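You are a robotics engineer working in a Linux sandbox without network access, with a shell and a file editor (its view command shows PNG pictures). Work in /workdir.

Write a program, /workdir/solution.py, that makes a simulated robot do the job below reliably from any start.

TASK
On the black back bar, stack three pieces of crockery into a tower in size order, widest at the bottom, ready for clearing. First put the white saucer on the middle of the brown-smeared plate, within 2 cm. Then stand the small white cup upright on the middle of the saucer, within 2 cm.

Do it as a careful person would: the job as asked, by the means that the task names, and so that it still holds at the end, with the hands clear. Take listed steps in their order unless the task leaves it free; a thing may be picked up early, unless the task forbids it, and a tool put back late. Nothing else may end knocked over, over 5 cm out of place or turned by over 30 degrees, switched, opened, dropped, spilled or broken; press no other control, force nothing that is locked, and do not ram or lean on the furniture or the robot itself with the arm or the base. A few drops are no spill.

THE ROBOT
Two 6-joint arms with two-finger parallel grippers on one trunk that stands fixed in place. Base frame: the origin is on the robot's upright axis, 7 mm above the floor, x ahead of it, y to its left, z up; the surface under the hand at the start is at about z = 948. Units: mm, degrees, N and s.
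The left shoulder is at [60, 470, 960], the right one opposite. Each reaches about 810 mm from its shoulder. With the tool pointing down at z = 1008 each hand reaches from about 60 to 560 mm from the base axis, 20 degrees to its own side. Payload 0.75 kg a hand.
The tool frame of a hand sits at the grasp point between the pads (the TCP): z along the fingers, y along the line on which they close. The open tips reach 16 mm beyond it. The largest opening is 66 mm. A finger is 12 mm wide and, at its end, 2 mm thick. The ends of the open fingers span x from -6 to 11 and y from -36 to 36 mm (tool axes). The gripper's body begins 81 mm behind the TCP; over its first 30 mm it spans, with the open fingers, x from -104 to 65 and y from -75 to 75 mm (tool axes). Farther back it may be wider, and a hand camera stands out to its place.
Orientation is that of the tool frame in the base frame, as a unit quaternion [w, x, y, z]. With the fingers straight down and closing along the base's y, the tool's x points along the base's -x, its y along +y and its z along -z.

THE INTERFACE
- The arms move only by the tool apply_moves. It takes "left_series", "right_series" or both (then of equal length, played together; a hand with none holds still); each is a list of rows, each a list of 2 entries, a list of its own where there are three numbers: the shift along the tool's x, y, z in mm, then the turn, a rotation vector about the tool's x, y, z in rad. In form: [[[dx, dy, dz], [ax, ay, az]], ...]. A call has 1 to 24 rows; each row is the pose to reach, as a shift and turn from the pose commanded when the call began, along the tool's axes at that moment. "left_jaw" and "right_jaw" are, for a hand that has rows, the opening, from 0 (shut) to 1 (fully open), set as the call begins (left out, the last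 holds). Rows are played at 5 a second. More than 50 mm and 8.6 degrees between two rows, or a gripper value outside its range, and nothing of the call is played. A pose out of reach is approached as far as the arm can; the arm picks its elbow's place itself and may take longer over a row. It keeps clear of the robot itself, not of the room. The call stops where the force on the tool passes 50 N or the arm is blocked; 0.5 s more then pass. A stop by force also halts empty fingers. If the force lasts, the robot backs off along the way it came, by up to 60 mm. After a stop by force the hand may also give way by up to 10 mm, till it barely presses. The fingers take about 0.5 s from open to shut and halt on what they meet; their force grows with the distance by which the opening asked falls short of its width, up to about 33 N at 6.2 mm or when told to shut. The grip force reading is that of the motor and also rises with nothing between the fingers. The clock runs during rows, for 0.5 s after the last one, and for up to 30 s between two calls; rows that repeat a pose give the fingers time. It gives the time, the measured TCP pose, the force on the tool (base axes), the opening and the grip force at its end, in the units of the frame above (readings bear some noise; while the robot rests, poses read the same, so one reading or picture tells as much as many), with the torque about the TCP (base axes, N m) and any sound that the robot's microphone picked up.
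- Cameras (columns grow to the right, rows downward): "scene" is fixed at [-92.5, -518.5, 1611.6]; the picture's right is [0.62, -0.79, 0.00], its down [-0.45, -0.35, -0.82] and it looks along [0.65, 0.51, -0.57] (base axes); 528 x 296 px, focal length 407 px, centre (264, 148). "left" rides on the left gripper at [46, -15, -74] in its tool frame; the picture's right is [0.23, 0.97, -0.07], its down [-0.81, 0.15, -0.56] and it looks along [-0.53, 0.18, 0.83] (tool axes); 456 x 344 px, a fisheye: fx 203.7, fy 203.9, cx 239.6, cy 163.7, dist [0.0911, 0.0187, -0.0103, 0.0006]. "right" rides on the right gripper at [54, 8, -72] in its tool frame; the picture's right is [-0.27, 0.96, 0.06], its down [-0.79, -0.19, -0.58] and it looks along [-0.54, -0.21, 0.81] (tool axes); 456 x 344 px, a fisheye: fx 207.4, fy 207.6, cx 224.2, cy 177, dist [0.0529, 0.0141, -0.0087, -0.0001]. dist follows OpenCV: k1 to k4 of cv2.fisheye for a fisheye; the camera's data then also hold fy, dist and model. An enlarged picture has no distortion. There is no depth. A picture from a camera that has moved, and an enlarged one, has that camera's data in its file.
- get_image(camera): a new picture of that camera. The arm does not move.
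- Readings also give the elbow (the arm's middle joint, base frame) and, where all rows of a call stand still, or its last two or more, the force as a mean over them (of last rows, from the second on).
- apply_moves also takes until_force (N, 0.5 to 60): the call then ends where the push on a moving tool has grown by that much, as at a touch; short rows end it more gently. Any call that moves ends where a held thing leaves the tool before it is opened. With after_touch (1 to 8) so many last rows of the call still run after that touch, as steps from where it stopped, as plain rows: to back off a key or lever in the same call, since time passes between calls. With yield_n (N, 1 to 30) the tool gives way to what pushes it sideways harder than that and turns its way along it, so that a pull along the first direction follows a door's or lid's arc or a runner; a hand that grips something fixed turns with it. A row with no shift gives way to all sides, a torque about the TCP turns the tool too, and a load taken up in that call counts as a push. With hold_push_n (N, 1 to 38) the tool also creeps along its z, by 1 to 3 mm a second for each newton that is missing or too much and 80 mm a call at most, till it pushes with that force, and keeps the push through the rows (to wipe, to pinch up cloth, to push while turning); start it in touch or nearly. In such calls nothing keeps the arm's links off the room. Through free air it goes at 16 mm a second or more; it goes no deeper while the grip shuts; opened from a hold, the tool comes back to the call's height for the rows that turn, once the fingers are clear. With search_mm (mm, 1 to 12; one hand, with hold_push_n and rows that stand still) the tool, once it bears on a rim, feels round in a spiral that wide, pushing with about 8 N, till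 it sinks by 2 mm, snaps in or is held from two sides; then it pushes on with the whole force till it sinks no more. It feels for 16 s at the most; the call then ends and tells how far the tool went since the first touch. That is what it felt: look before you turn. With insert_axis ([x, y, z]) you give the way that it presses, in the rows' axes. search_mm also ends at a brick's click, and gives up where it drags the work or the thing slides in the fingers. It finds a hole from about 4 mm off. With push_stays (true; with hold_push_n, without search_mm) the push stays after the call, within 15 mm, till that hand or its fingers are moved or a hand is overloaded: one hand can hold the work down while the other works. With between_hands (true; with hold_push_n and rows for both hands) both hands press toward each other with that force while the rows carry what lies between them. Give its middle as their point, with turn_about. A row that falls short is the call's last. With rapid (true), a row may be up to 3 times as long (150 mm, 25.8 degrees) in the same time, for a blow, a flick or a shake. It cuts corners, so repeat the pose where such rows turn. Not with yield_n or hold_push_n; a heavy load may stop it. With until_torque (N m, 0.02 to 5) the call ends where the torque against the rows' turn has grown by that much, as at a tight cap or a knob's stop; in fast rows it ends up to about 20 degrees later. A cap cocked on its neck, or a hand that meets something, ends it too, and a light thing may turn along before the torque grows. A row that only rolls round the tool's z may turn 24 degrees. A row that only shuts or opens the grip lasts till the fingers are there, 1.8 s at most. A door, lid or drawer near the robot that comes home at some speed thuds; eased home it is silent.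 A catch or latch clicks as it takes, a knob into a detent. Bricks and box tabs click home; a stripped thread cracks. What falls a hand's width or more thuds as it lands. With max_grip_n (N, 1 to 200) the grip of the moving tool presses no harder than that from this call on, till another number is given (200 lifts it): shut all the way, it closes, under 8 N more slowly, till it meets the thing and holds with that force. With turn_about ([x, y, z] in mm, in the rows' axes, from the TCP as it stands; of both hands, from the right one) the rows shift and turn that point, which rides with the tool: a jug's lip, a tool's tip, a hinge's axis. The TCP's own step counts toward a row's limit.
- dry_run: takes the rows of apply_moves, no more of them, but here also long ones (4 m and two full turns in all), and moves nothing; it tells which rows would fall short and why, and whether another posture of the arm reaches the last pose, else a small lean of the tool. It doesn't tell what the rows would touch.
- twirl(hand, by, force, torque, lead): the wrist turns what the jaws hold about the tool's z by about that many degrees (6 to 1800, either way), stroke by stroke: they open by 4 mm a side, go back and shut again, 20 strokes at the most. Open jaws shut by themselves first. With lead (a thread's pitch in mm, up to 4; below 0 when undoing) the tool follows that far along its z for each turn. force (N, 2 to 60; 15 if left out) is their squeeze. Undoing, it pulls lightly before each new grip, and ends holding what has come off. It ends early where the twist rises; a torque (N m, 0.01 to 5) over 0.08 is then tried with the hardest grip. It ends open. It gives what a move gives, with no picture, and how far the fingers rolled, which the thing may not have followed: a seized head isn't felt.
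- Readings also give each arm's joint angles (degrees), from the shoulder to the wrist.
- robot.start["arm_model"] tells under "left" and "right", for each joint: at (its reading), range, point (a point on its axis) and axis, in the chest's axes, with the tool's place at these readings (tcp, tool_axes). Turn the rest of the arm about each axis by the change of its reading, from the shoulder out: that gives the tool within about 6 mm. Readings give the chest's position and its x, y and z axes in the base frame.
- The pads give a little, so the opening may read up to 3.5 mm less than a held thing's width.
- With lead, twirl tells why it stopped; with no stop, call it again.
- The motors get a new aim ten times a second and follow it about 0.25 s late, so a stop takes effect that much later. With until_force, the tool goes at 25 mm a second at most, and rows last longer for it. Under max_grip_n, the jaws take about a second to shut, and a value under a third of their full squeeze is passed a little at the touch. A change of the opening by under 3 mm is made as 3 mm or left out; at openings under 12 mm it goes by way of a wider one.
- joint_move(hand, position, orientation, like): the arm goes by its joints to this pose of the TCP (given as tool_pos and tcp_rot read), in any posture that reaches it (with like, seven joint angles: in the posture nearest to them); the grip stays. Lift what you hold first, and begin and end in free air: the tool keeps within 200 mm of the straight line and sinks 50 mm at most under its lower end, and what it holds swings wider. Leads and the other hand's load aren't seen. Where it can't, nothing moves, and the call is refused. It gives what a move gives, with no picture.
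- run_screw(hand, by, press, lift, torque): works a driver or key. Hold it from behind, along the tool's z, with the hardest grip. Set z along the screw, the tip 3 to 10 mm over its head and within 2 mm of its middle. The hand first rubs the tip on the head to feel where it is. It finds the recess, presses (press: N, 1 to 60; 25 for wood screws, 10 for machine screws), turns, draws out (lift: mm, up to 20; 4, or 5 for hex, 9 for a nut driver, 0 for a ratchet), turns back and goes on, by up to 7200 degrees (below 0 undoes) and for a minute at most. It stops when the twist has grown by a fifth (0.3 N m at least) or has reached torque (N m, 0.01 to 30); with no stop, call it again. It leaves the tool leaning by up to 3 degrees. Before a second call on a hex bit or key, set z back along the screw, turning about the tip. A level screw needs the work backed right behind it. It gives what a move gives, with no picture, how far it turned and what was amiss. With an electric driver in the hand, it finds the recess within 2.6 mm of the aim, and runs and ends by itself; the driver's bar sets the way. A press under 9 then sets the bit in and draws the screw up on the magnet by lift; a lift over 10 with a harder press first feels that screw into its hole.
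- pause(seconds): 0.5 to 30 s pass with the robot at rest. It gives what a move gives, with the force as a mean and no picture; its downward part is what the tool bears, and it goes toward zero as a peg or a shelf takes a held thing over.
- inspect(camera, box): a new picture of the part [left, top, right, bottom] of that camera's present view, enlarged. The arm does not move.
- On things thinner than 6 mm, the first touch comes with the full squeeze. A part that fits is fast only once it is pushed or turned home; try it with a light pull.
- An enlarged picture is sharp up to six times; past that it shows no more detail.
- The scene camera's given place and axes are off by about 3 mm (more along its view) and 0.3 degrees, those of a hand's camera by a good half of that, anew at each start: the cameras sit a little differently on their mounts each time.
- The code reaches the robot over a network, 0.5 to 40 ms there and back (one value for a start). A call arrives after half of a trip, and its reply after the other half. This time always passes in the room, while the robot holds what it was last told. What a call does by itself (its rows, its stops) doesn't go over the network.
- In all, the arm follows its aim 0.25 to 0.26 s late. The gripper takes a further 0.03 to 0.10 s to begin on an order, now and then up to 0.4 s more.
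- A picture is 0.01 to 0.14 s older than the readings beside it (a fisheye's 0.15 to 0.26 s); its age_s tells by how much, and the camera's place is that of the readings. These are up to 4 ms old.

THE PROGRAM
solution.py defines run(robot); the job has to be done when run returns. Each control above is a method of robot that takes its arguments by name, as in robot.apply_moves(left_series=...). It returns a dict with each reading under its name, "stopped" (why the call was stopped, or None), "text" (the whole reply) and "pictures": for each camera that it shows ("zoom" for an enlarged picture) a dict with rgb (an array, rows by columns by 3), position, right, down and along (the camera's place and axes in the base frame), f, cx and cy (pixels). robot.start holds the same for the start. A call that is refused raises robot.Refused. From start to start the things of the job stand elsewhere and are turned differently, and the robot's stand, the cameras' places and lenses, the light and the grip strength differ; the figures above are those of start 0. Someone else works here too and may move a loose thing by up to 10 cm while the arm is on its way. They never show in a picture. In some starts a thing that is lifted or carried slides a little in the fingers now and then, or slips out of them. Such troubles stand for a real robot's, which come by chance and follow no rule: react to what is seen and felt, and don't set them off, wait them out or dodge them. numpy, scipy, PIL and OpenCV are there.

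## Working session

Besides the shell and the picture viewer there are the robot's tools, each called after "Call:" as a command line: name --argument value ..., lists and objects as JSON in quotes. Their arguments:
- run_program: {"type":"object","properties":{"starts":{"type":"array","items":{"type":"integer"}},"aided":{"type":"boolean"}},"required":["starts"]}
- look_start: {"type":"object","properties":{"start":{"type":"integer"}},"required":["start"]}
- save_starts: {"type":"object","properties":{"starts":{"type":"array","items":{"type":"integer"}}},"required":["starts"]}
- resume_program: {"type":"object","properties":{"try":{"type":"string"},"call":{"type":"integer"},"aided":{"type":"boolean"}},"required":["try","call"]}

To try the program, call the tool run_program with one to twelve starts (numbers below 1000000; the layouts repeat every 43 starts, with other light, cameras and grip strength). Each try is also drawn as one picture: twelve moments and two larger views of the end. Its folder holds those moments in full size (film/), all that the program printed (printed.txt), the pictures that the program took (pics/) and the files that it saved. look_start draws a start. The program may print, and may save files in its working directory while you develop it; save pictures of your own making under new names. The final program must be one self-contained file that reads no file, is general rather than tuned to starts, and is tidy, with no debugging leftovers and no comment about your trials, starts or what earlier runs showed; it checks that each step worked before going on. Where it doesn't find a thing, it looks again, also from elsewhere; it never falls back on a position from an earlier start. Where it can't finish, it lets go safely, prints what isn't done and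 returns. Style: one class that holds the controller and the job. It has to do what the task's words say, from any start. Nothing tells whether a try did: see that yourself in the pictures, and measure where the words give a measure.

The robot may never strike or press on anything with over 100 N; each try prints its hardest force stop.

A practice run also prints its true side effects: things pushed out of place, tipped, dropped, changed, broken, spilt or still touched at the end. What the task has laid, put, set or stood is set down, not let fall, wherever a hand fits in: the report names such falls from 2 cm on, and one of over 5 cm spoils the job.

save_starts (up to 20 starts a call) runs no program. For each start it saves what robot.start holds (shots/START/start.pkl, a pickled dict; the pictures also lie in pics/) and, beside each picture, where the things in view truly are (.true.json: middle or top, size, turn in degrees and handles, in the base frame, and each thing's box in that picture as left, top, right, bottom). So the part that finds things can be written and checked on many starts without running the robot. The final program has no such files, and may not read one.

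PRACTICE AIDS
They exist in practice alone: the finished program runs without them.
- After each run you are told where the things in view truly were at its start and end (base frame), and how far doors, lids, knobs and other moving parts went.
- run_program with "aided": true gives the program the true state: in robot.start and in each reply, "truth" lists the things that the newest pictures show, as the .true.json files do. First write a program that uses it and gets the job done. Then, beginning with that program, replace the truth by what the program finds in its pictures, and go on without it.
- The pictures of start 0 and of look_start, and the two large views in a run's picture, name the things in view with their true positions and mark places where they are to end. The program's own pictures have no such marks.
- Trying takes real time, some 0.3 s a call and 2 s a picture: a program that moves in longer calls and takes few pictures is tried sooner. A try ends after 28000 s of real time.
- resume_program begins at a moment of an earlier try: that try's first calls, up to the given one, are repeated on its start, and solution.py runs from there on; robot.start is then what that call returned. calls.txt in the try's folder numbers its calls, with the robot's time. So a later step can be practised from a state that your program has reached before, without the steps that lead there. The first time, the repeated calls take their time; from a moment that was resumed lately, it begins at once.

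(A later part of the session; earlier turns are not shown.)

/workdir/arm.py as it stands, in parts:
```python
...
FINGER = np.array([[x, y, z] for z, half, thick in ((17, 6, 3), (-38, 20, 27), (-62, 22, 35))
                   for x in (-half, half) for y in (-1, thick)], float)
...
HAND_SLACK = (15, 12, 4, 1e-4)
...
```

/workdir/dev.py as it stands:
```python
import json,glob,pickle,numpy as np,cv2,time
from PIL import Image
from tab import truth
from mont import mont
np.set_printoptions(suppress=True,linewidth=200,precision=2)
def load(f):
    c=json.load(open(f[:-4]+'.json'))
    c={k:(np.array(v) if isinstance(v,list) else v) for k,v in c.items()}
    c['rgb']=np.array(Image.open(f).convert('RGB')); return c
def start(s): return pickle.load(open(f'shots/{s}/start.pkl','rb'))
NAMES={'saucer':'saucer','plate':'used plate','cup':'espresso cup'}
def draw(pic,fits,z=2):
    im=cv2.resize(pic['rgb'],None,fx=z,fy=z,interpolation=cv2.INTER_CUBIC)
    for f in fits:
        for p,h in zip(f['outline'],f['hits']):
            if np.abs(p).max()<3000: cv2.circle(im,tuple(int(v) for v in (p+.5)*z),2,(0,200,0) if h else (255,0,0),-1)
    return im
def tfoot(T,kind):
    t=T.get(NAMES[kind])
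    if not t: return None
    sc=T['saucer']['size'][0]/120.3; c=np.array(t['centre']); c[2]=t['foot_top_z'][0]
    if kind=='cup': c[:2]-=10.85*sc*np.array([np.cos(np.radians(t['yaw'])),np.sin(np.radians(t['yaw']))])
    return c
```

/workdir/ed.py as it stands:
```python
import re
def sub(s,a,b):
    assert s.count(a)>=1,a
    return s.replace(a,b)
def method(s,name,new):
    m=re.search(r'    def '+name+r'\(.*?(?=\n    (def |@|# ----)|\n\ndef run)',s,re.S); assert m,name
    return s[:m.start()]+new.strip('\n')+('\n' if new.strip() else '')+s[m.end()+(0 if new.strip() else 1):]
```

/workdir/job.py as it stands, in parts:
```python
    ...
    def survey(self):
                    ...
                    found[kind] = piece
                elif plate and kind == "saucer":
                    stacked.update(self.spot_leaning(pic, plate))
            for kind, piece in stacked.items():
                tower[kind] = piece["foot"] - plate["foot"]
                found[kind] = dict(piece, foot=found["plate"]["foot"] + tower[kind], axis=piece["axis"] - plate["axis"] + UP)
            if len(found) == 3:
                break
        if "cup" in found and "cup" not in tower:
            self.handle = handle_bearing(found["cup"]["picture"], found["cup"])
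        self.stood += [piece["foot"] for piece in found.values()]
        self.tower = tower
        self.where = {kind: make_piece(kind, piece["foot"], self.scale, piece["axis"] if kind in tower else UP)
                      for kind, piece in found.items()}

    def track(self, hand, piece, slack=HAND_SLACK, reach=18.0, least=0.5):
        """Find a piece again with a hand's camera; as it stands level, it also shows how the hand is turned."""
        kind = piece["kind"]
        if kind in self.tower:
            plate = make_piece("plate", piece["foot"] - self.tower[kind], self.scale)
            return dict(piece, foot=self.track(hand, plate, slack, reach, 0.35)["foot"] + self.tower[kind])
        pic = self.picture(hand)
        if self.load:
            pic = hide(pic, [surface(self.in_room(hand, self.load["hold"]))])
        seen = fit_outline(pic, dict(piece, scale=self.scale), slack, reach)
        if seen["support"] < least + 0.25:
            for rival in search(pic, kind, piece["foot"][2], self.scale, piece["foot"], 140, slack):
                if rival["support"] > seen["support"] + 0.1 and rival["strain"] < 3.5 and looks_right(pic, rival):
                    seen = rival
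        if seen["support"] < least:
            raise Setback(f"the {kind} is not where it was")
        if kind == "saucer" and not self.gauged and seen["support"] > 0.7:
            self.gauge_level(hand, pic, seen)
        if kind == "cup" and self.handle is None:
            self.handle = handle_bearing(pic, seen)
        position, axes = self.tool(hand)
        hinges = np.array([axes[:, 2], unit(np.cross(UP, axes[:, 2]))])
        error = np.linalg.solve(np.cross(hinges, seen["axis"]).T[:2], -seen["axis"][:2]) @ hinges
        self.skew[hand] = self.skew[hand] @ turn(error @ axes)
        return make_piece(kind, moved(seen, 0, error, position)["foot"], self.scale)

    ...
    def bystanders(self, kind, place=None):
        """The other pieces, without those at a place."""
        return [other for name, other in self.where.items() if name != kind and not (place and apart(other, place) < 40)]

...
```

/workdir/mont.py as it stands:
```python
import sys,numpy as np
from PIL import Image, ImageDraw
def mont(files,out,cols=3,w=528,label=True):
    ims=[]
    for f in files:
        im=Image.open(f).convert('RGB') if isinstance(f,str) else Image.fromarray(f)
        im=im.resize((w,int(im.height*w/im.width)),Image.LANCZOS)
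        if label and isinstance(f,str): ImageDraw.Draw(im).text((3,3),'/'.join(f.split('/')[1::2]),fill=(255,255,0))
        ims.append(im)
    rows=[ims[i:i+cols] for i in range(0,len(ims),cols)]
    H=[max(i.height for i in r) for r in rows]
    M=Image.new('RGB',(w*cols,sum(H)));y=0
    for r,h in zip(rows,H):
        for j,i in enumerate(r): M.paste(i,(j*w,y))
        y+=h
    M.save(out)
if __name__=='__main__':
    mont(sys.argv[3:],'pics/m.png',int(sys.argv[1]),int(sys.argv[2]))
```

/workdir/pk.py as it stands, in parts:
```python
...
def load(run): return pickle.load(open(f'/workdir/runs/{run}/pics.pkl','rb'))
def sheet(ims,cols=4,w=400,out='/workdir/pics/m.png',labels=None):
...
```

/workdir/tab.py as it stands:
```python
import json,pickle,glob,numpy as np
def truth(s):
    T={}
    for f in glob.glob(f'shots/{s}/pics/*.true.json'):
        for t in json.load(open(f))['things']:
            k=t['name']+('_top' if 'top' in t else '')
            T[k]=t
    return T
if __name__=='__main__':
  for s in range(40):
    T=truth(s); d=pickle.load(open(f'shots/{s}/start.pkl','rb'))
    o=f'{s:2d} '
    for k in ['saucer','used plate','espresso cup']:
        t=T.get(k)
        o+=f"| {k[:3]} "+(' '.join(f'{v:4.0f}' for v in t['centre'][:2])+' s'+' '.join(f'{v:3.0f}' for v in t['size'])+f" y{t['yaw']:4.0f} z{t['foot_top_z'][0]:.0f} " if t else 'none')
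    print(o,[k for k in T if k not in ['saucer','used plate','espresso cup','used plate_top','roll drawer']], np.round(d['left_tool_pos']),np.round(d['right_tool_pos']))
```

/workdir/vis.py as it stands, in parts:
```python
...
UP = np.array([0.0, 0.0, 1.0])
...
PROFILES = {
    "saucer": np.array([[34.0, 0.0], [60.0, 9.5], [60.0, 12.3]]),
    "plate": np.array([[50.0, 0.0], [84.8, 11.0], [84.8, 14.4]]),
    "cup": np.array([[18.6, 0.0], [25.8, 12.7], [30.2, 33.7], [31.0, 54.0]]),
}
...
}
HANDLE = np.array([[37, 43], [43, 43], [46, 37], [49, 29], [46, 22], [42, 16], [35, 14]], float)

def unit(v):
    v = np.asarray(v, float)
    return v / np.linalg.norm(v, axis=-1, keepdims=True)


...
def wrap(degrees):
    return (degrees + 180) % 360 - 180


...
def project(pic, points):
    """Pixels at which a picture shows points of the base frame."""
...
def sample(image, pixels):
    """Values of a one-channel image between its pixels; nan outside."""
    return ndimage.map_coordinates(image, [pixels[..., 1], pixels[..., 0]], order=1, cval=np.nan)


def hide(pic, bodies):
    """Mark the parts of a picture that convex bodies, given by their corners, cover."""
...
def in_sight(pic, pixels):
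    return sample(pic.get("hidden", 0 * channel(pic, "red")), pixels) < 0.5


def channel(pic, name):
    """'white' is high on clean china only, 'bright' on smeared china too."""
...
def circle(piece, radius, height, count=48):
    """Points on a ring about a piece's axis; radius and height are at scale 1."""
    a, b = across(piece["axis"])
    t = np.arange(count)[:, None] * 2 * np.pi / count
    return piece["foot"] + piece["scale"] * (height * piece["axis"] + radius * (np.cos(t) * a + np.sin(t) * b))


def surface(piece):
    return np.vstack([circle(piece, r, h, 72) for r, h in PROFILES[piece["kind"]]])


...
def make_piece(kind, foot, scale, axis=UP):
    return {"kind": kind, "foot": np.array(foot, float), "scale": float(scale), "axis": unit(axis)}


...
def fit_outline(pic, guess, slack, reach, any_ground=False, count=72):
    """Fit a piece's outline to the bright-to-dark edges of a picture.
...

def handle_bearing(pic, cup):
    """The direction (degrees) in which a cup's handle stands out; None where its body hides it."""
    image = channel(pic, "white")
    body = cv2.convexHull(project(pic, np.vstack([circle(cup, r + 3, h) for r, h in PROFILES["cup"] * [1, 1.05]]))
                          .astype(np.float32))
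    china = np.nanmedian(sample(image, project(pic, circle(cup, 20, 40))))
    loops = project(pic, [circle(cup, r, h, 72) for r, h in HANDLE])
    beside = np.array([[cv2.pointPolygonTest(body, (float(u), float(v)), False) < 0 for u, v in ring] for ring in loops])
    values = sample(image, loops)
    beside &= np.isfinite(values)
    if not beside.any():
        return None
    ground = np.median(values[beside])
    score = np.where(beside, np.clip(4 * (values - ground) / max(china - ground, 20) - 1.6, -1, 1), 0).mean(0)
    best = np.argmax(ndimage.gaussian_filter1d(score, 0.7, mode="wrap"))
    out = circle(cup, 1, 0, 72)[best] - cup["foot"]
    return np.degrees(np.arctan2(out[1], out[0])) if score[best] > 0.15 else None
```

```bash
cd /workdir && cp vis.py vis_v4.py && cp job.py job_v4.py && cp arm.py arm_v4.py && cat pk.py t9.py && python3 - <<'E'
from ed import *
s=open('vis.py').read()
s=sub(s,'''def handle_bearing(pic, cup):
    """The direction (degrees) in which a cup's handle stands out; None where its body hides it."""
''','''def handle_bearing(pic, cup, dishes):
    """The direction (degrees) in which a cup's handle stands out; None unless it shows against the bare bar."""
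''')
s=sub(s,'''    beside &= np.isfinite(values)
''','''    beside &= in_sight(hide(pic, [surface(dish) for dish in dishes]), loops)
''')
open('vis.py','w').write(s)
s=open('job.py').read()
s=sub(s,'''        if "cup" in found and "cup" not in tower:
            self.handle = handle_bearing(found["cup"]["picture"], found["cup"])
        self.stood += [piece["foot"] for piece in found.values()]
        self.tower = tower
        self.where = {kind: make_piece(kind, piece["foot"], self.scale, piece["axis"] if kind in tower else UP)
                      for kind, piece in found.items()}
''','''        self.stood += [piece["foot"] for piece in found.values()]
        self.tower = tower
        self.where = {kind: make_piece(kind, piece["foot"], self.scale, piece["axis"] if kind in tower else UP)
                      for kind, piece in found.items()}
        if "cup" in found and "cup" not in tower:
            self.handle = handle_bearing(found["cup"]["picture"], found["cup"], self.bystanders("cup"))
''')
s=sub(s,'self.handle = handle_bearing(pic, seen)','self.handle = handle_bearing(pic, seen, self.bystanders(kind))')
open('job.py','w').write(s)
E
cat > t27.py <<'E'
from dev import *
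exec(open('vis.py').read()+open('arm.py').read()+open('job.py').read())
import pk,sys,os
R=[]
for run in sorted(sum([glob.glob('runs/'+a+'*') for a in sys.argv[1:]],[])):
    run=os.path.basename(run)
    try: P=pk.load(run)
    except Exception: continue
    for p in P:
        if p['cam']!='scene' or not p['zoom'] or len(p['T'])<3: continue
        T=p['T']; pic=p['pic']; k=T['used plate']['size'][0]/170
        if np.linalg.norm((tfoot(T,'cup')-tfoot(T,'plate'))[:2])<60: continue
        c=fit_outline(pic,make_piece('cup',tfoot(T,'cup'),k),(12,1,.5,.015),10)
        if c['support']<0.55: continue
        D=[make_piece(x,tfoot(T,x),k) for x in ('plate','saucer')]
        a,b=handle_bearing(pic,c,[]),handle_bearing(pic,c,D); y=T['espresso cup']['yaw']
        e=[None if v is None else round(wrap(v-y)) for v in (a,b)]
        R.append(e)
        if e[0]!=e[1] or (e[1] and abs(e[1])>20): print(run,p['n'],y,e)
print(len(R),sum(r[1] is None for r in R))
E
python3 t27.py 013 014 015
```

```text
import pickle,sys,numpy as np,cv2
from PIL import Image
def load(run): return pickle.load(open(f'/workdir/runs/{run}/pics.pkl','rb'))
def sheet(ims,cols=4,w=400,out='/workdir/pics/m.png',labels=None):
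    tiles=[]
    h=int(w*0.76)
    for i,im in enumerate(ims):
        im=np.ascontiguousarray(np.asarray(im,np.uint8)); s=min(w/im.shape[1],h/im.shape[0])
        im=cv2.resize(im,(int(im.shape[1]*s),int(im.shape[0]*s)),interpolation=cv2.INTER_AREA if s<1 else cv2.INTER_CUBIC)
        t=np.zeros((h,w,3),np.uint8); t[:im.shape[0],:im.shape[1]]=im
        if labels: cv2.putText(t,str(labels[i]),(2,12),0,0.45,(255,255,0),1)
        tiles.append(t)
    while len(tiles)%cols: tiles.append(np.zeros((h,w,3),np.uint8))
    Image.fromarray(np.vstack([np.hstack(tiles[i:i+cols]) for i in range(0,len(tiles),cols)])).save(out)
if __name__=='__main__':
    P=load(sys.argv[1]); a,b=(int(sys.argv[2]),int(sys.argv[3])) if len(sys.argv)>2 else (0,9999)
    P=[p for p in P if a<=p['n']<=b][:24]
    sheet([p['pic']['rgb'] for p in P],labels=[f"{p['n']} {p['cam']} {'/'.join(p['stack'][-3:])}" for p in P])
import pk,sys,numpy as np,cv2,time
exec(open('vis.py').read()+open('arm.py').read().split('class Setback')[0])
np.set_printoptions(suppress=True,precision=2,linewidth=200)
def prep(p):
    pic=dict(p['pic']); pos,R=p['tool']; f=FINGER+[0,p['width']/2,0]
    for k in ('position','right','down','along'): pic[k]=np.array(pic[k],float)
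    return hide(pic,[pos+f*[1,s,1]@R.T for s in (1,-1)])
def room(p,h): pos,R=p['tool']; return make_piece(h['kind'],pos+R@h['foot'],p['scale'],R@h['axis'])
def tool(p,h): pos,R=p['tool']; return make_piece(h['kind'],(h['foot']-pos)@R,p['scale'],h['axis']@R)
def draw(pic,fits,guess=None,z=2):
    im=cv2.resize(np.ascontiguousarray(pic['rgb'],np.uint8),None,fx=z,fy=z,interpolation=cv2.INTER_CUBIC)
    if guess is not None:
        for u,v in project(pic,surface(guess)): cv2.circle(im,(int((u+.5)*z),int((v+.5)*z)),1,(0,120,255),-1)
    for f in fits:
        for (u,v),h in zip(f['outline'],f['hits']): cv2.circle(im,(int((u+.5)*z),int((v+.5)*z)),2,(0,255,0) if h else (255,0,0),-1)
    c=fits[0]['outline'].mean(0)*z; r=int(max(np.ptp(fits[0]['outline'],axis=0))*z*0.62)+10
    x0,y0=max(int(c[0]-r*1.3),0),max(int(c[1]-r),0)
    return im[y0:y0+2*r,x0:x0+int(2.6*r)]
if __name__=='__main__':
    ims=[];lab=[]
    for st in (5,6,8,9,10,11,13,14,31):
        for p in pk.load(f'011_start{st}'):
            if 'guess' in p and p['guess']['kind']=='cup' and p['args'][0]==CLOSE_SLACK:
                pic=prep(p); g=dict(p['guess'],scale=p['scale']); f=fit_outline(pic,g,*p['args'][:2])
                print(st,p['n'],round(p['scale'],3),round(p['T']['saucer']['size'][0]/120,3),round(f['support'],2),tool(p,f)['foot']-tool(p,g)['foot'],f['foot']-g['foot'])
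                ims.append(draw(pic,[f],g)); lab.append(f"{st} {p['n']}")
    pk.sheet(ims,5,360,labels=lab)
013_start10 8 23.0 [152, 152]
013_start10 74 23.0 [157, 157]
014_start29 6 12.0 [138, 138]
014_start29 7 12.0 [138, 138]
014_start29 13 12.0 [138, 138]
014_start29 18 12.0 [138, 138]
014_start29 22 12.0 [138, 138]
014_start29 108 12.0 [138, 138]
014_start29 113 12.0 [138, 138]
014_start29 118 12.0 [138, 138]
014_start29 122 12.0 [138, 138]
015_start17 93 -37.0 [-178, None]
015_start17 94 -37.0 [-178, None]
015_start17 105 -37.0 [-178, None]
015_start17 106 -37.0 [-178, None]
015_start17 118 -37.0 [-178, None]
015_start17 119 -37.0 [-178, None]
015_start17 130 -37.0 [-178, None]
015_start17 131 -37.0 [-178, None]
015_start33 8 -1.0 [-154, -154]
015_start33 59 -1.0 [-154, -154]
015_start8 84 -12.0 [87, 2]
015_start8 85 -12.0 [87, 2]
167 61<string>:314: RuntimeWarning: All-NaN slice encountered
```

```bash
cd /workdir && cat sh.py; python3 sh.py 3 400 013_10:8 014_29:6 015_33:8
```

```text
import pk,sys
ims=[];lab=[]
for a in sys.argv[3:]:
    run,ns=a.split(':'); ns=[int(n) for n in ns.split(',')]
    for p in pk.load(run.replace('_','_start')):
        if p['n'] in ns: ims.append(p['pic']['rgb']); lab.append(f"{run} {p['n']}")
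pk.sheet(ims,cols=int(sys.argv[1]),w=int(sys.argv[2]),labels=lab)
```

View /workdir/pics/m.png

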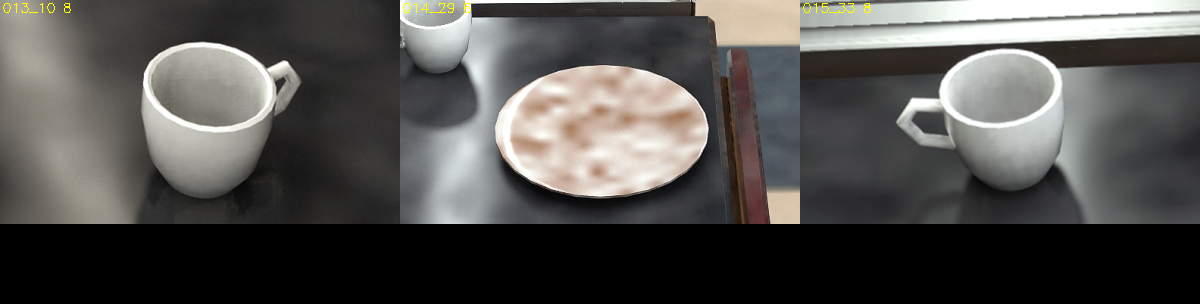

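```bash
cd /workdir && grep SURVEY runs/013_start10/log.txt runs/014_start29/log.txt runs/015_start33/log.txt | cut -c1-220; cat > t28.py <<'E'
from dev import *
exec(open('vis.py').read()+open('arm.py').read()+open('job.py').read())
import pk,sys,os
ims=[]
for run,n in (('013_start10',8),('014_start29',22),('014_start29',122),('015_start33',8)):
    p=[p for p in pk.load(run) if p['n']==n][0]
    T=p['T']; pic=p['pic']; k=T['used plate']['size'][0]/170
    c=fit_outline(pic,make_piece('cup',tfoot(T,'cup'),k),(12,1,.5,.015),10)
    b=handle_bearing(pic,c,[]); y=T['espresso cup']['yaw']
    im=np.ascontiguousarray(pic['rgb'])
    for ang,col in ((b,(255,0,0)),(y,(0,255,0))):
        if ang is None: continue
        for r,h in HANDLE:
            u,v=project(pic,c['foot']+k*np.array([r*np.cos(np.radians(ang)),r*np.sin(np.radians(ang)),h])); cv2.circle(im,(int(u),int(v)),3,col,-1)
    ims.append(im); print(im.shape)
pk.sheet(ims,2,500)
E
python3 t28.py
```

```text
runs/013_start10/log.txt:9 SURVEY level 919.5 scale 0.988 handle 175 {'plate': [484.0, -43.0, 919.0], 'cup': [497.0, -285.0, 919.0], 'saucer': [358.0, 288.0, 919.0]} {}
runs/013_start10/log.txt:74 SURVEY level 924.0 scale 0.982 handle 180 {'plate': [483.0, -49.0, 924.0], 'cup': [496.0, -289.0, 923.0], 'saucer': [486.0, -49.0, 931.0]} {'saucer': [3.0, -0.0, 7.0]}
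runs/013_start10/log.txt:123 SURVEY level 924.0 scale 0.982 handle 203 {'plate': [483.0, -49.0, 924.0], 'saucer': [486.0, -50.0, 931.0], 'cup': [491.0, -48.0, 938.0]} {'saucer': [3.0, -0.0, 7.0], 'cup': [8.0, 1.0, 14.0]}
runs/014_start29/log.txt:42 SURVEY level 913.5 scale 0.981 handle None {'plate': [416.0, -216.0, 913.0], 'saucer': [489.0, 109.0, 913.0], 'cup': [560.0, -291.0, 926.0]} {}
runs/014_start29/log.txt:140 SURVEY level 912.8 scale 0.982 handle None {'plate': [416.0, -217.0, 913.0], 'saucer': [422.0, -212.0, 920.0], 'cup': [560.0, -290.0, 926.0]} {'saucer': [7.0, 6.0, 7.0]}
runs/014_start29/log.txt:187 SURVEY level 912.8 scale 0.982 handle 35 {'plate': [416.0, -217.0, 913.0], 'saucer': [422.0, -212.0, 920.0], 'cup': [419.0, -210.0, 927.0]} {'saucer': [7.0, 5.0, 7.0], 'cup': [3.0, 8.0, 14.0]
runs/015_start33/log.txt:9 SURVEY level 860.3 scale 0.925 handle -155 {'plate': [357.0, -229.0, 860.0], 'cup': [481.0, -375.0, 860.0], 'saucer': [411.0, 126.0, 860.0]} {}
runs/015_start33/log.txt:59 SURVEY level 857.6 scale 0.927 handle -155 {'plate': [357.0, -232.0, 858.0], 'cup': [481.0, -378.0, 857.0], 'saucer': [363.0, -227.0, 864.0]} {'saucer': [6.0, 5.0, 7.0]}
runs/015_start33/log.txt:107 SURVEY level 857.6 scale 0.927 handle -119 {'plate': [357.0, -232.0, 858.0], 'saucer': [364.0, -227.0, 864.0], 'cup': [364.0, -221.0, 871.0]} {'saucer': [6.0, 5.0, 7.0], 'cup': [7.0, 11.0, 13
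(296, 528, 3)
(296, 528, 3)
(296, 528, 3)
(296, 528, 3)
```

View /workdir/pics/m.png

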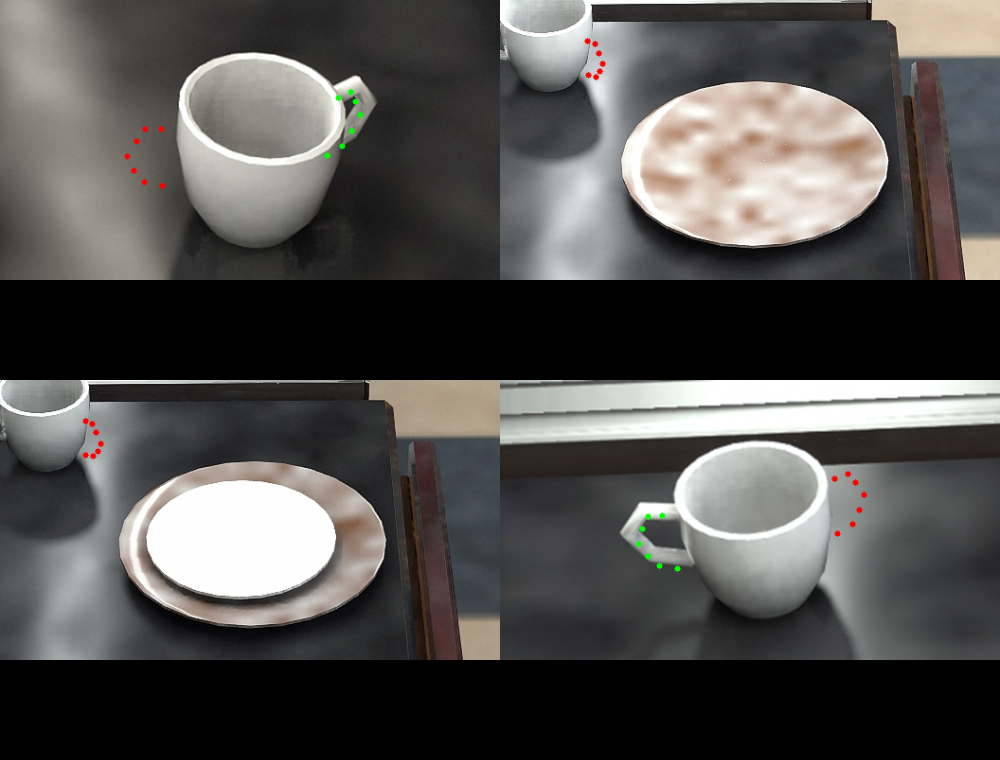

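```bash
cd /workdir && cat > t29.py <<'E'
from dev import *
exec(open('vis.py').read()+open('arm.py').read()+open('job.py').read())
import pk,sys,os
D=[]
for run in sorted(sum([glob.glob('runs/'+a+'*') for a in ('011','012','013','014','015')],[])):
    run=os.path.basename(run)
    try: P=pk.load(run)
    except Exception: continue
    for p in P:
        if len(p['T'])<3: continue
        T=p['T']; pic=p['pic']; k=T['used plate']['size'][0]/170
        for x in ('position','right','down','along'): pic[x]=np.array(pic[x],float)
        if np.linalg.norm((tfoot(T,'cup')-tfoot(T,'plate'))[:2])<60 or T['espresso cup']['tilt']>5: continue
        if p['cam']=='scene':
            if not p['zoom']: continue
            c=fit_outline(pic,make_piece('cup',tfoot(T,'cup'),k),(12,1,.5,.015),10)
            if np.abs(project(pic,c['foot']+30*UP)/np.array(pic['rgb'].shape[1::-1])-.5).max()>.2: continue
        elif p['stack'][-3:].count('track') and p.get('guess',{}).get('kind')=='cup':
            pos,R=p['tool']; f=FINGER+[0,p['width']/2,0]
            c=fit_outline(pic,dict(p['guess'],scale=p['scale']),HAND_SLACK,22)
        else: continue
        if c['support']<0.55: continue
        D.append((run,p['n'],p['cam'],{x:v for x,v in pic.items() if x not in ('white','bright','red','green','blue','edges')},make_piece('cup',c['foot'],c['scale'],c['axis']),[make_piece(x,tfoot(T,x),k) for x in ('plate','saucer')],T['espresso cup']['yaw']))
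pickle.dump(D,open('handles.pkl','wb')); print(len(D))
acc=[]
for run,n,cam,pic,c,dd,y in D:
    if cam!='scene': continue
    v=unit((c['foot']-pic['position'])[:2]); d=np.array([np.cos(np.radians(y)),np.sin(np.radians(y))])
    if abs(v@d)>0.75: continue
    r,h=np.meshgrid(np.arange(20,65,.1),np.arange(60,0,-.1))
    im=sample(channel(pic,'white'),project(pic,c['foot']+c['scale']*np.stack([r*d[0],r*d[1],h],-1)))
    acc.append(np.nan_to_num(im))
print(len(acc))
im=np.mean(acc,0); im=np.dstack([im/im.max()*255]*3).astype(np.uint8)
for r,h in HANDLE: cv2.circle(im,(int((r-20)*10),int((60-h)*10)),4,(0,255,0),-1)
for r in range(20,65,10): cv2.line(im,((r-20)*10,0),((r-20)*10,600),(255,0,0)); 
for h in range(0,60,10): cv2.line(im,(0,h*10),(450,h*10),(255,0,0)); 
Image.fromarray(im).save('pics/m.png')
E
python3 t29.py
```

```text
376
162
```

View /workdir/pics/m.png

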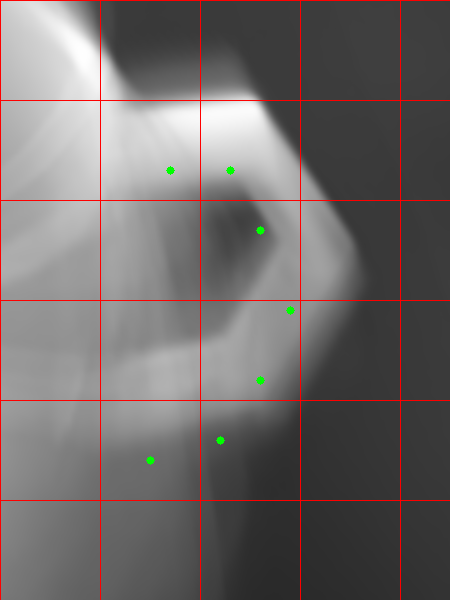

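```bash
cd /workdir && python3 - <<'E'
from ed import *
s=open('vis.py').read()
s=sub(s,'HANDLE = np.array([[37, 43], [43, 43], [46, 37], [49, 29], [46, 22], [42, 16], [35, 14]], float)',
'''# The middle line (radius, height) of the cup's handle.
HANDLE = np.array([[36, 46], [40, 46], [44, 46], [48, 40], [51, 34], [48, 28], [45, 23], [40, 22], [36, 21]], float)''')
a=s.index('def handle_bearing')
s=s[:a]+'''def handle_bearing(pic, cup, dishes):
    """The direction (degrees) in which a cup's handle stands out; None unless it shows against the bare bar."""
    image = channel(pic, "white")
    body = project(pic, np.vstack([circle(cup, r + 3, h) for r, h in PROFILES["cup"] * [1, 1.05]]))
    body = cv2.convexHull(body.astype(np.float32))
    # What is left when thin bright things are wiped out is the bar behind them, with its glare.
    brush = cv2.getStructuringElement(cv2.MORPH_ELLIPSE, (int(0.2 * np.sqrt(cv2.contourArea(body))) | 1,) * 2)
    loops = project(pic, [circle(cup, r, h, 72) for r, h in HANDLE])
    behind = sample(cv2.morphologyEx(image, cv2.MORPH_OPEN, brush), loops)
    china = np.median(np.nan_to_num(sample(image, project(pic, circle(cup, 20, 40)))))
    shown = np.array([[cv2.pointPolygonTest(body, (float(u), float(v)), False) < 0 for u, v in ring] for ring in loops])
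    shown &= in_sight(hide(pic, [surface(dish) for dish in dishes]), loops)
    whiteness = (sample(image, loops) - behind) / np.maximum(china - behind, 40)
    score = np.where(shown, np.clip(4 * whiteness - 1.2, -1, 1), 0).mean(0)
    best = np.argmax(ndimage.gaussian_filter1d(score, 0.7, mode="wrap"))
    out = circle(cup, 1, 0, 72)[best] - cup["foot"]
    return np.degrees(np.arctan2(out[1], out[0])) if score[best] > 0.15 else None
'''
open('vis.py','w').write(s)
E
cat > t30.py <<'E'
from dev import *
import pk
old={}; exec(open('vis_v4.py').read(),old)
exec(open('vis.py').read())
D=pickle.load(open('handles.pkl','rb')); R=[]; ims=[];lab=[]; seen=set()
for run,n,cam,pic,c,dd,y in D:
    t=time.time(); b=handle_bearing(pic,c,dd); t=time.time()-t
    e=[np.nan if v is None else round(wrap(v-y)) for v in (old['handle_bearing'](pic,c),b)]
    R.append((cam=='scene',*e,t))
    if not abs(e[1])<15:
        if (run,cam) in seen: continue
        seen.add((run,cam))
        im=np.ascontiguousarray(pic['rgb']).copy()
        for ang,col in ((b,(255,0,0)),(y,(0,255,0))):
            if ang is None: continue
            for r,h in HANDLE:
                u,v=project(pic,c['foot']+c['scale']*np.array([r*np.cos(np.radians(ang)),r*np.sin(np.radians(ang)),h])); cv2.circle(im,(int(u),int(v)),2,col,-1)
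        ims.append(im); lab.append(f'{run} {n} {e}')
R=np.array(R)
for s in (1,0):
    for j in (1,2):
        e=R[R[:,0]==s,j]; print('scene' if s else 'hand',['','old','new'][j],len(e),'none',np.isnan(e).sum(),'bad',(abs(e)>15).sum(),'rms',np.sqrt(np.nanmean(np.clip(e,-15,15)**2)))
print(R[:,3].max(),len(ims))
pk.sheet(ims[:20],5,300,labels=lab)
E
python3 t30.py
```

```text
scene old 209 none 59 bad 29 rms 9.071934744033381
scene new 209 none 29 bad 0 rms 1.5652475842498528
hand old 167 none 140 bad 23 rms 13.90443574307614
hand new 167 none 152 bad 7 rms 10.529324131522719
0.03511762619018555 68
```

View /workdir/pics/m.png

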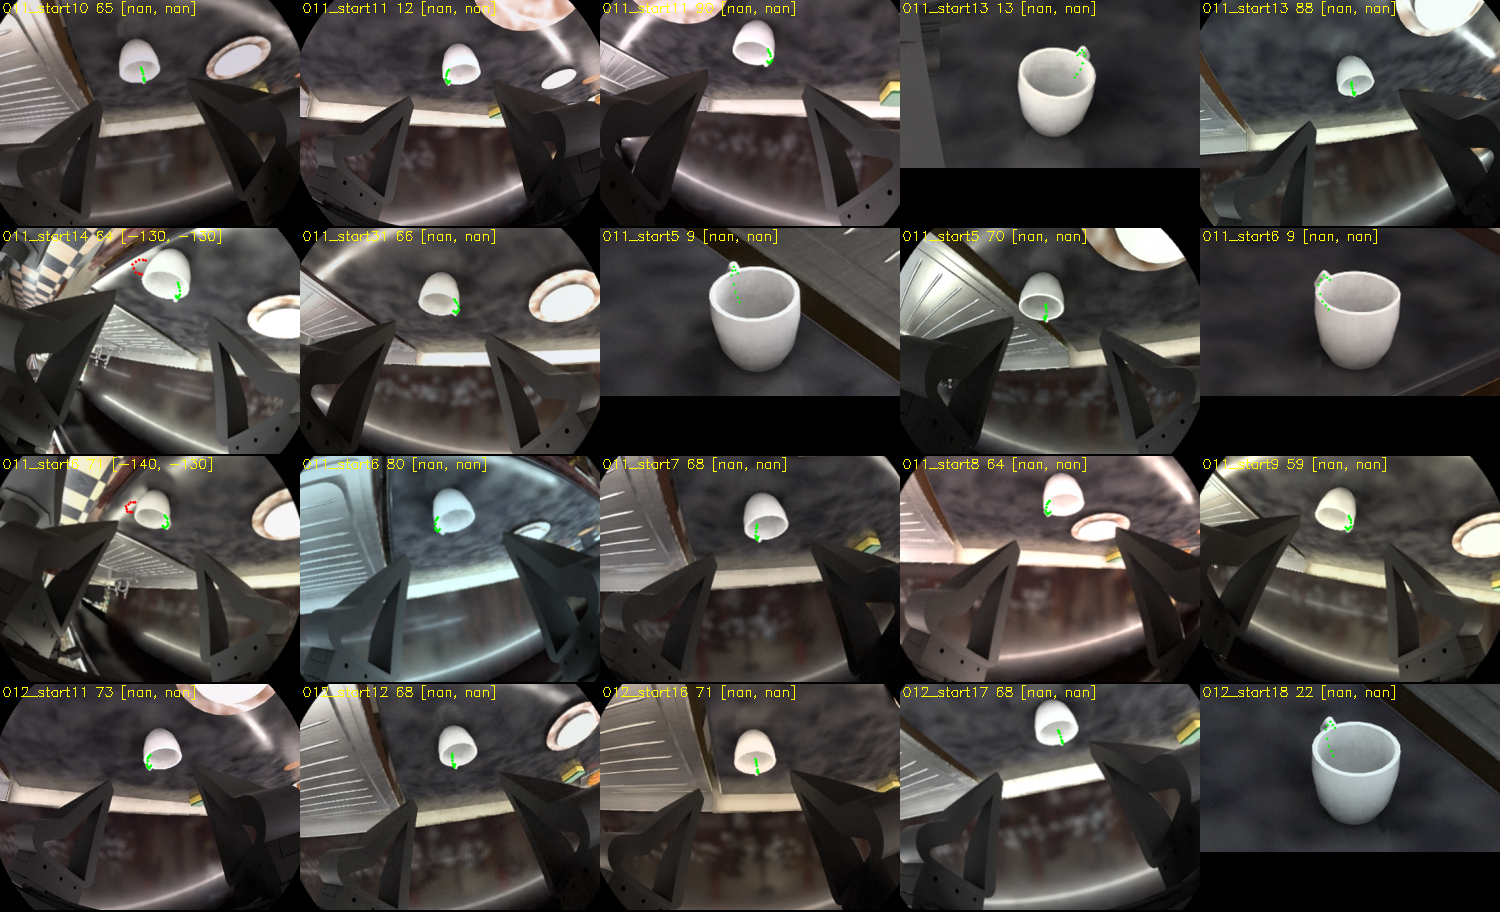

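```bash
cd /workdir && python3 - <<'E'
from ed import *
s=open('job.py').read()
s=sub(s,'''        if kind == "cup" and self.handle is None:
            self.handle = handle_bearing(pic, seen, self.bystanders(kind))
''','')
open('job.py','w').write(s)
s=open('vis.py').read()
s=sub(s,'circle(cup, r + 3, h) for r, h in PROFILES["cup"] * [1, 1.05]]','circle(cup, r + 2, h) for r, h in PROFILES["cup"]]')
open('vis.py','w').write(s)
E
python3 t30.py; python3 pk.py 014_start29 0 42
```

```text
scene old 209 none 59 bad 29 rms 9.071934744033381
scene new 209 none 20 bad 0 rms 1.5719094983170854
hand old 167 none 140 bad 23 rms 13.90443574307614
hand new 167 none 145 bad 7 rms 8.824037418531065
0.03489518165588379 63
```

View /workdir/pics/m.png

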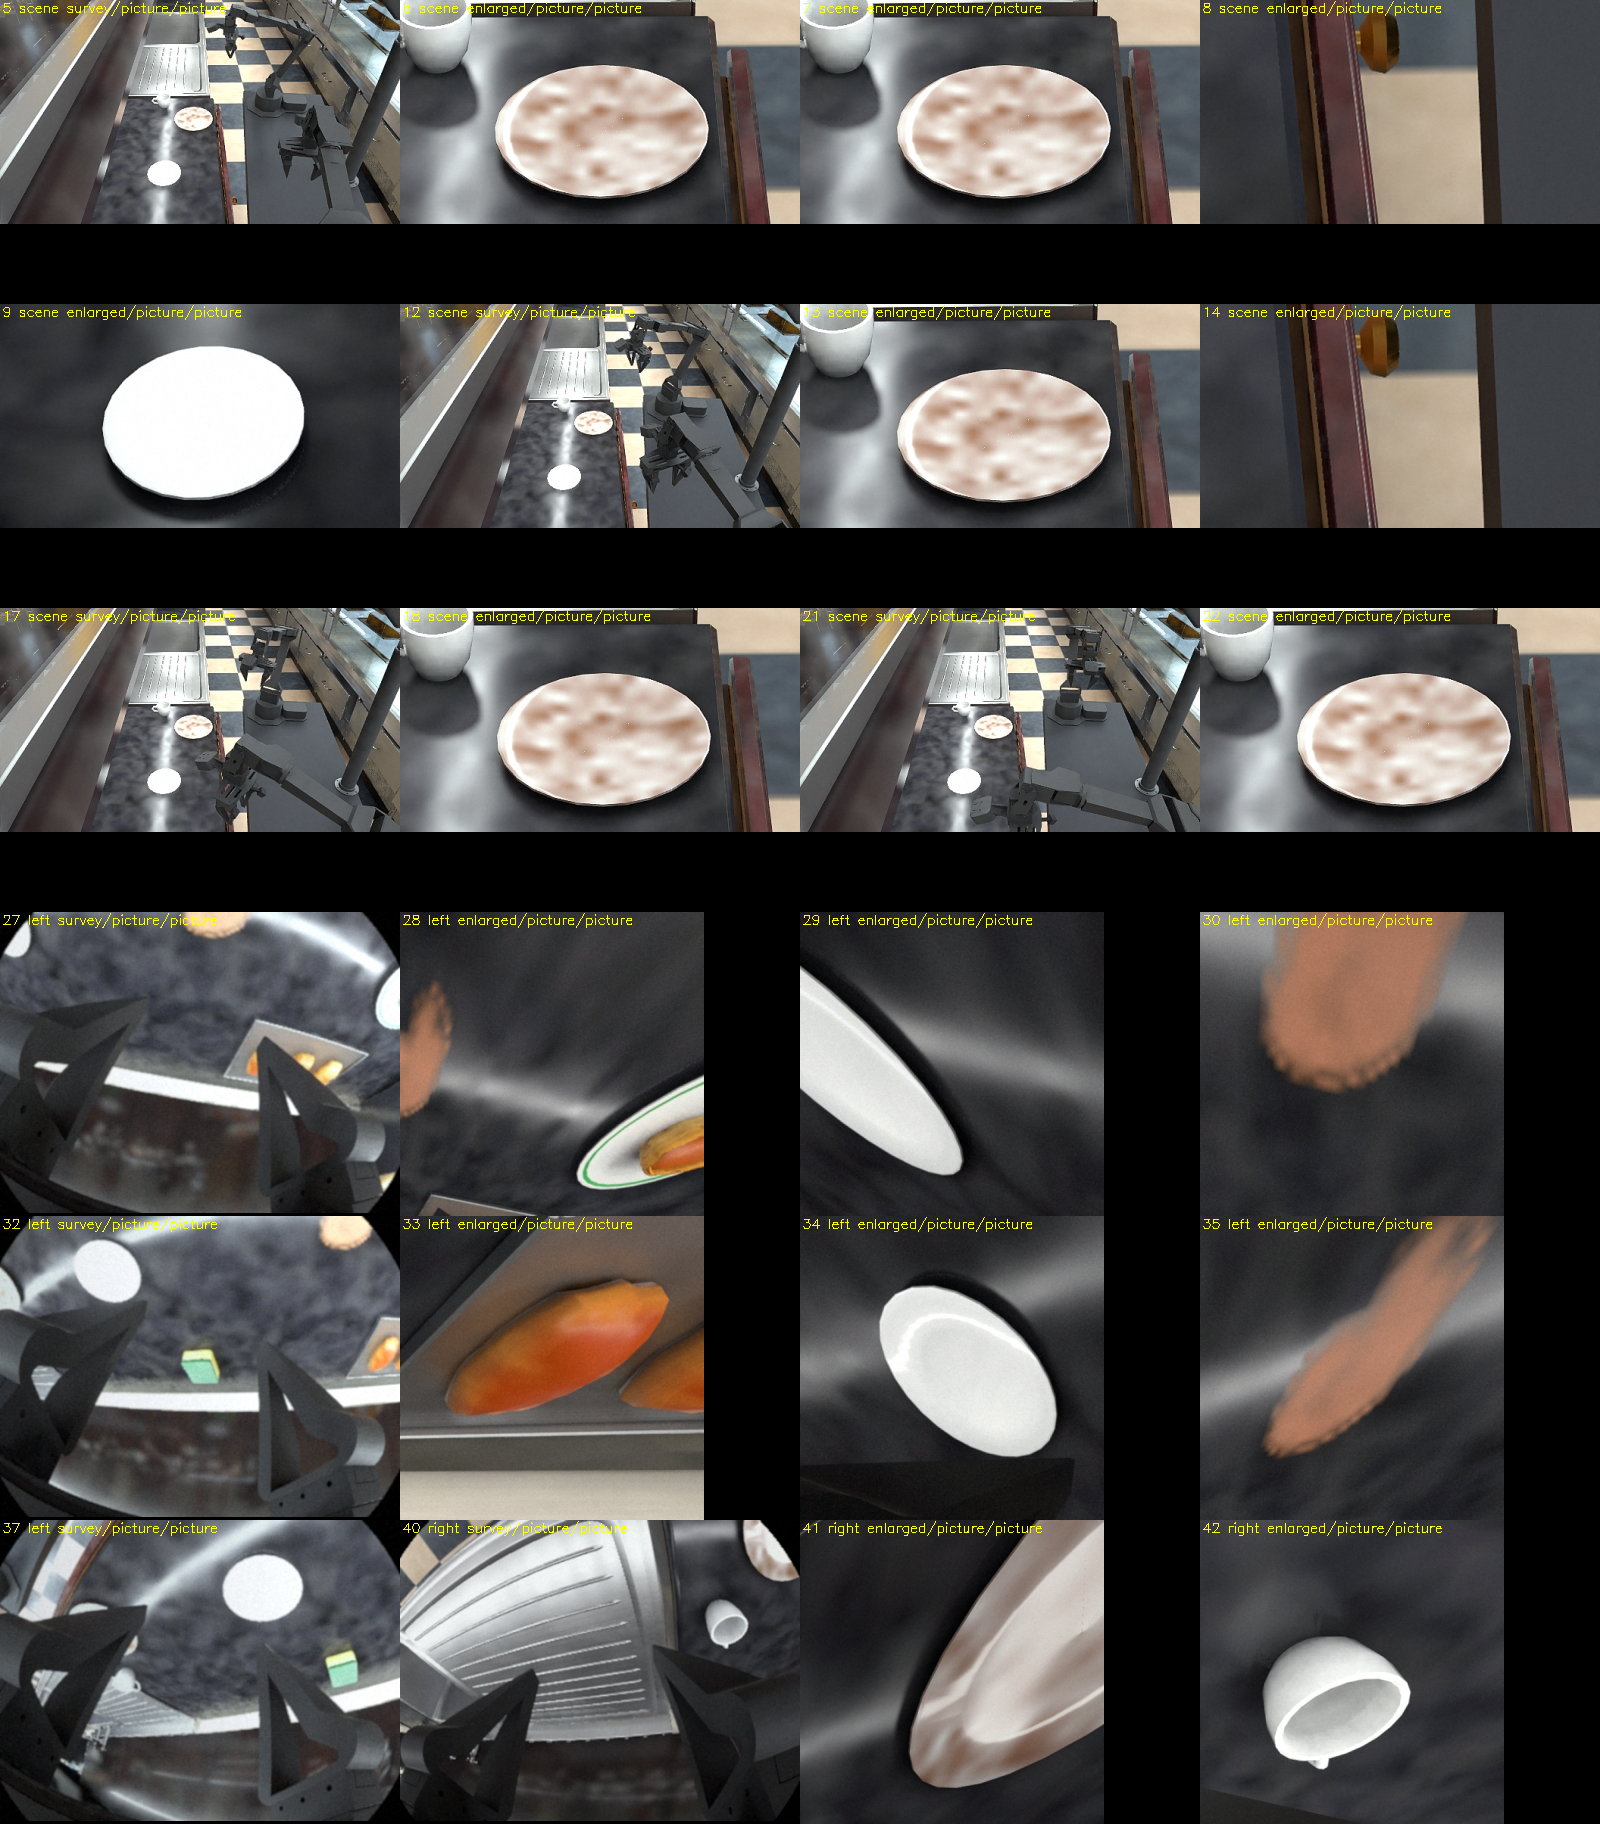

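```bash
cd /workdir && cat tab.py | head -20; python3 - <<'E'
from dev import *
import collections
A=collections.defaultdict(list)
for s in range(40):
    try: T=truth(s)
    except Exception: continue
    if 'saucer' not in T: continue
    z=T['saucer']['foot_top_z'][0]
    for n,t in T.items():
        if 'centre' in t and 'foot_top_z' in t: A[n].append([*t['centre'][:2],t['foot_top_z'][1]-z,*t['size'][:2]])
for n,v in A.items():
    v=np.array(v); print(n,len(v),v.min(0).round(),v.max(0).round())
E
```

```text
import json,pickle,glob,numpy as np
def truth(s):
    T={}
    for f in glob.glob(f'shots/{s}/pics/*.true.json'):
        for t in json.load(open(f))['things']:
            k=t['name']+('_top' if 'top' in t else '')
            T[k]=t
    return T
if __name__=='__main__':
  for s in range(40):
    T=truth(s); d=pickle.load(open(f'shots/{s}/start.pkl','rb'))
    o=f'{s:2d} '
    for k in ['saucer','used plate','espresso cup']:
        t=T.get(k)
        o+=f"| {k[:3]} "+(' '.join(f'{v:4.0f}' for v in t['centre'][:2])+' s'+' '.join(f'{v:3.0f}' for v in t['size'])+f" y{t['yaw']:4.0f} z{t['foot_top_z'][0]:.0f} " if t else 'none')
    print(o,[k for k in T if k not in ['saucer','used plate','espresso cup','used plate_top','roll drawer']], np.round(d['left_tool_pos']),np.round(d['right_tool_pos']))
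saucer 40 [ 292. -146.   11.  107.  107.] [638. 564.  13. 125. 125.]
espresso cup 40 [ 342. -624.   48.   75.   55.] [781. 123.  56.  87.  65.]
used plate 38 [ 324. -434.   13.  151.  151.] [680. 250.  16. 177. 177.]
spare till roll 1 [ 455.  352. -111.   52.   52.] [ 455.  352. -111.   52.   52.]
chicken pie 12 [387. 440.  40.  58.  58.] [ 597. 1003.   46.   65.   65.]
pie plate 12 [387. 440.  13. 155. 155.] [ 597. 1003.   15.  175.  175.]
sausage roll 7 [629. 467.  36.  99.  45.] [801. 924.  39. 107.  49.]
savoury tray 4 [634. 580.  10. 207. 295.] [752. 721.  12. 220. 308.]
```

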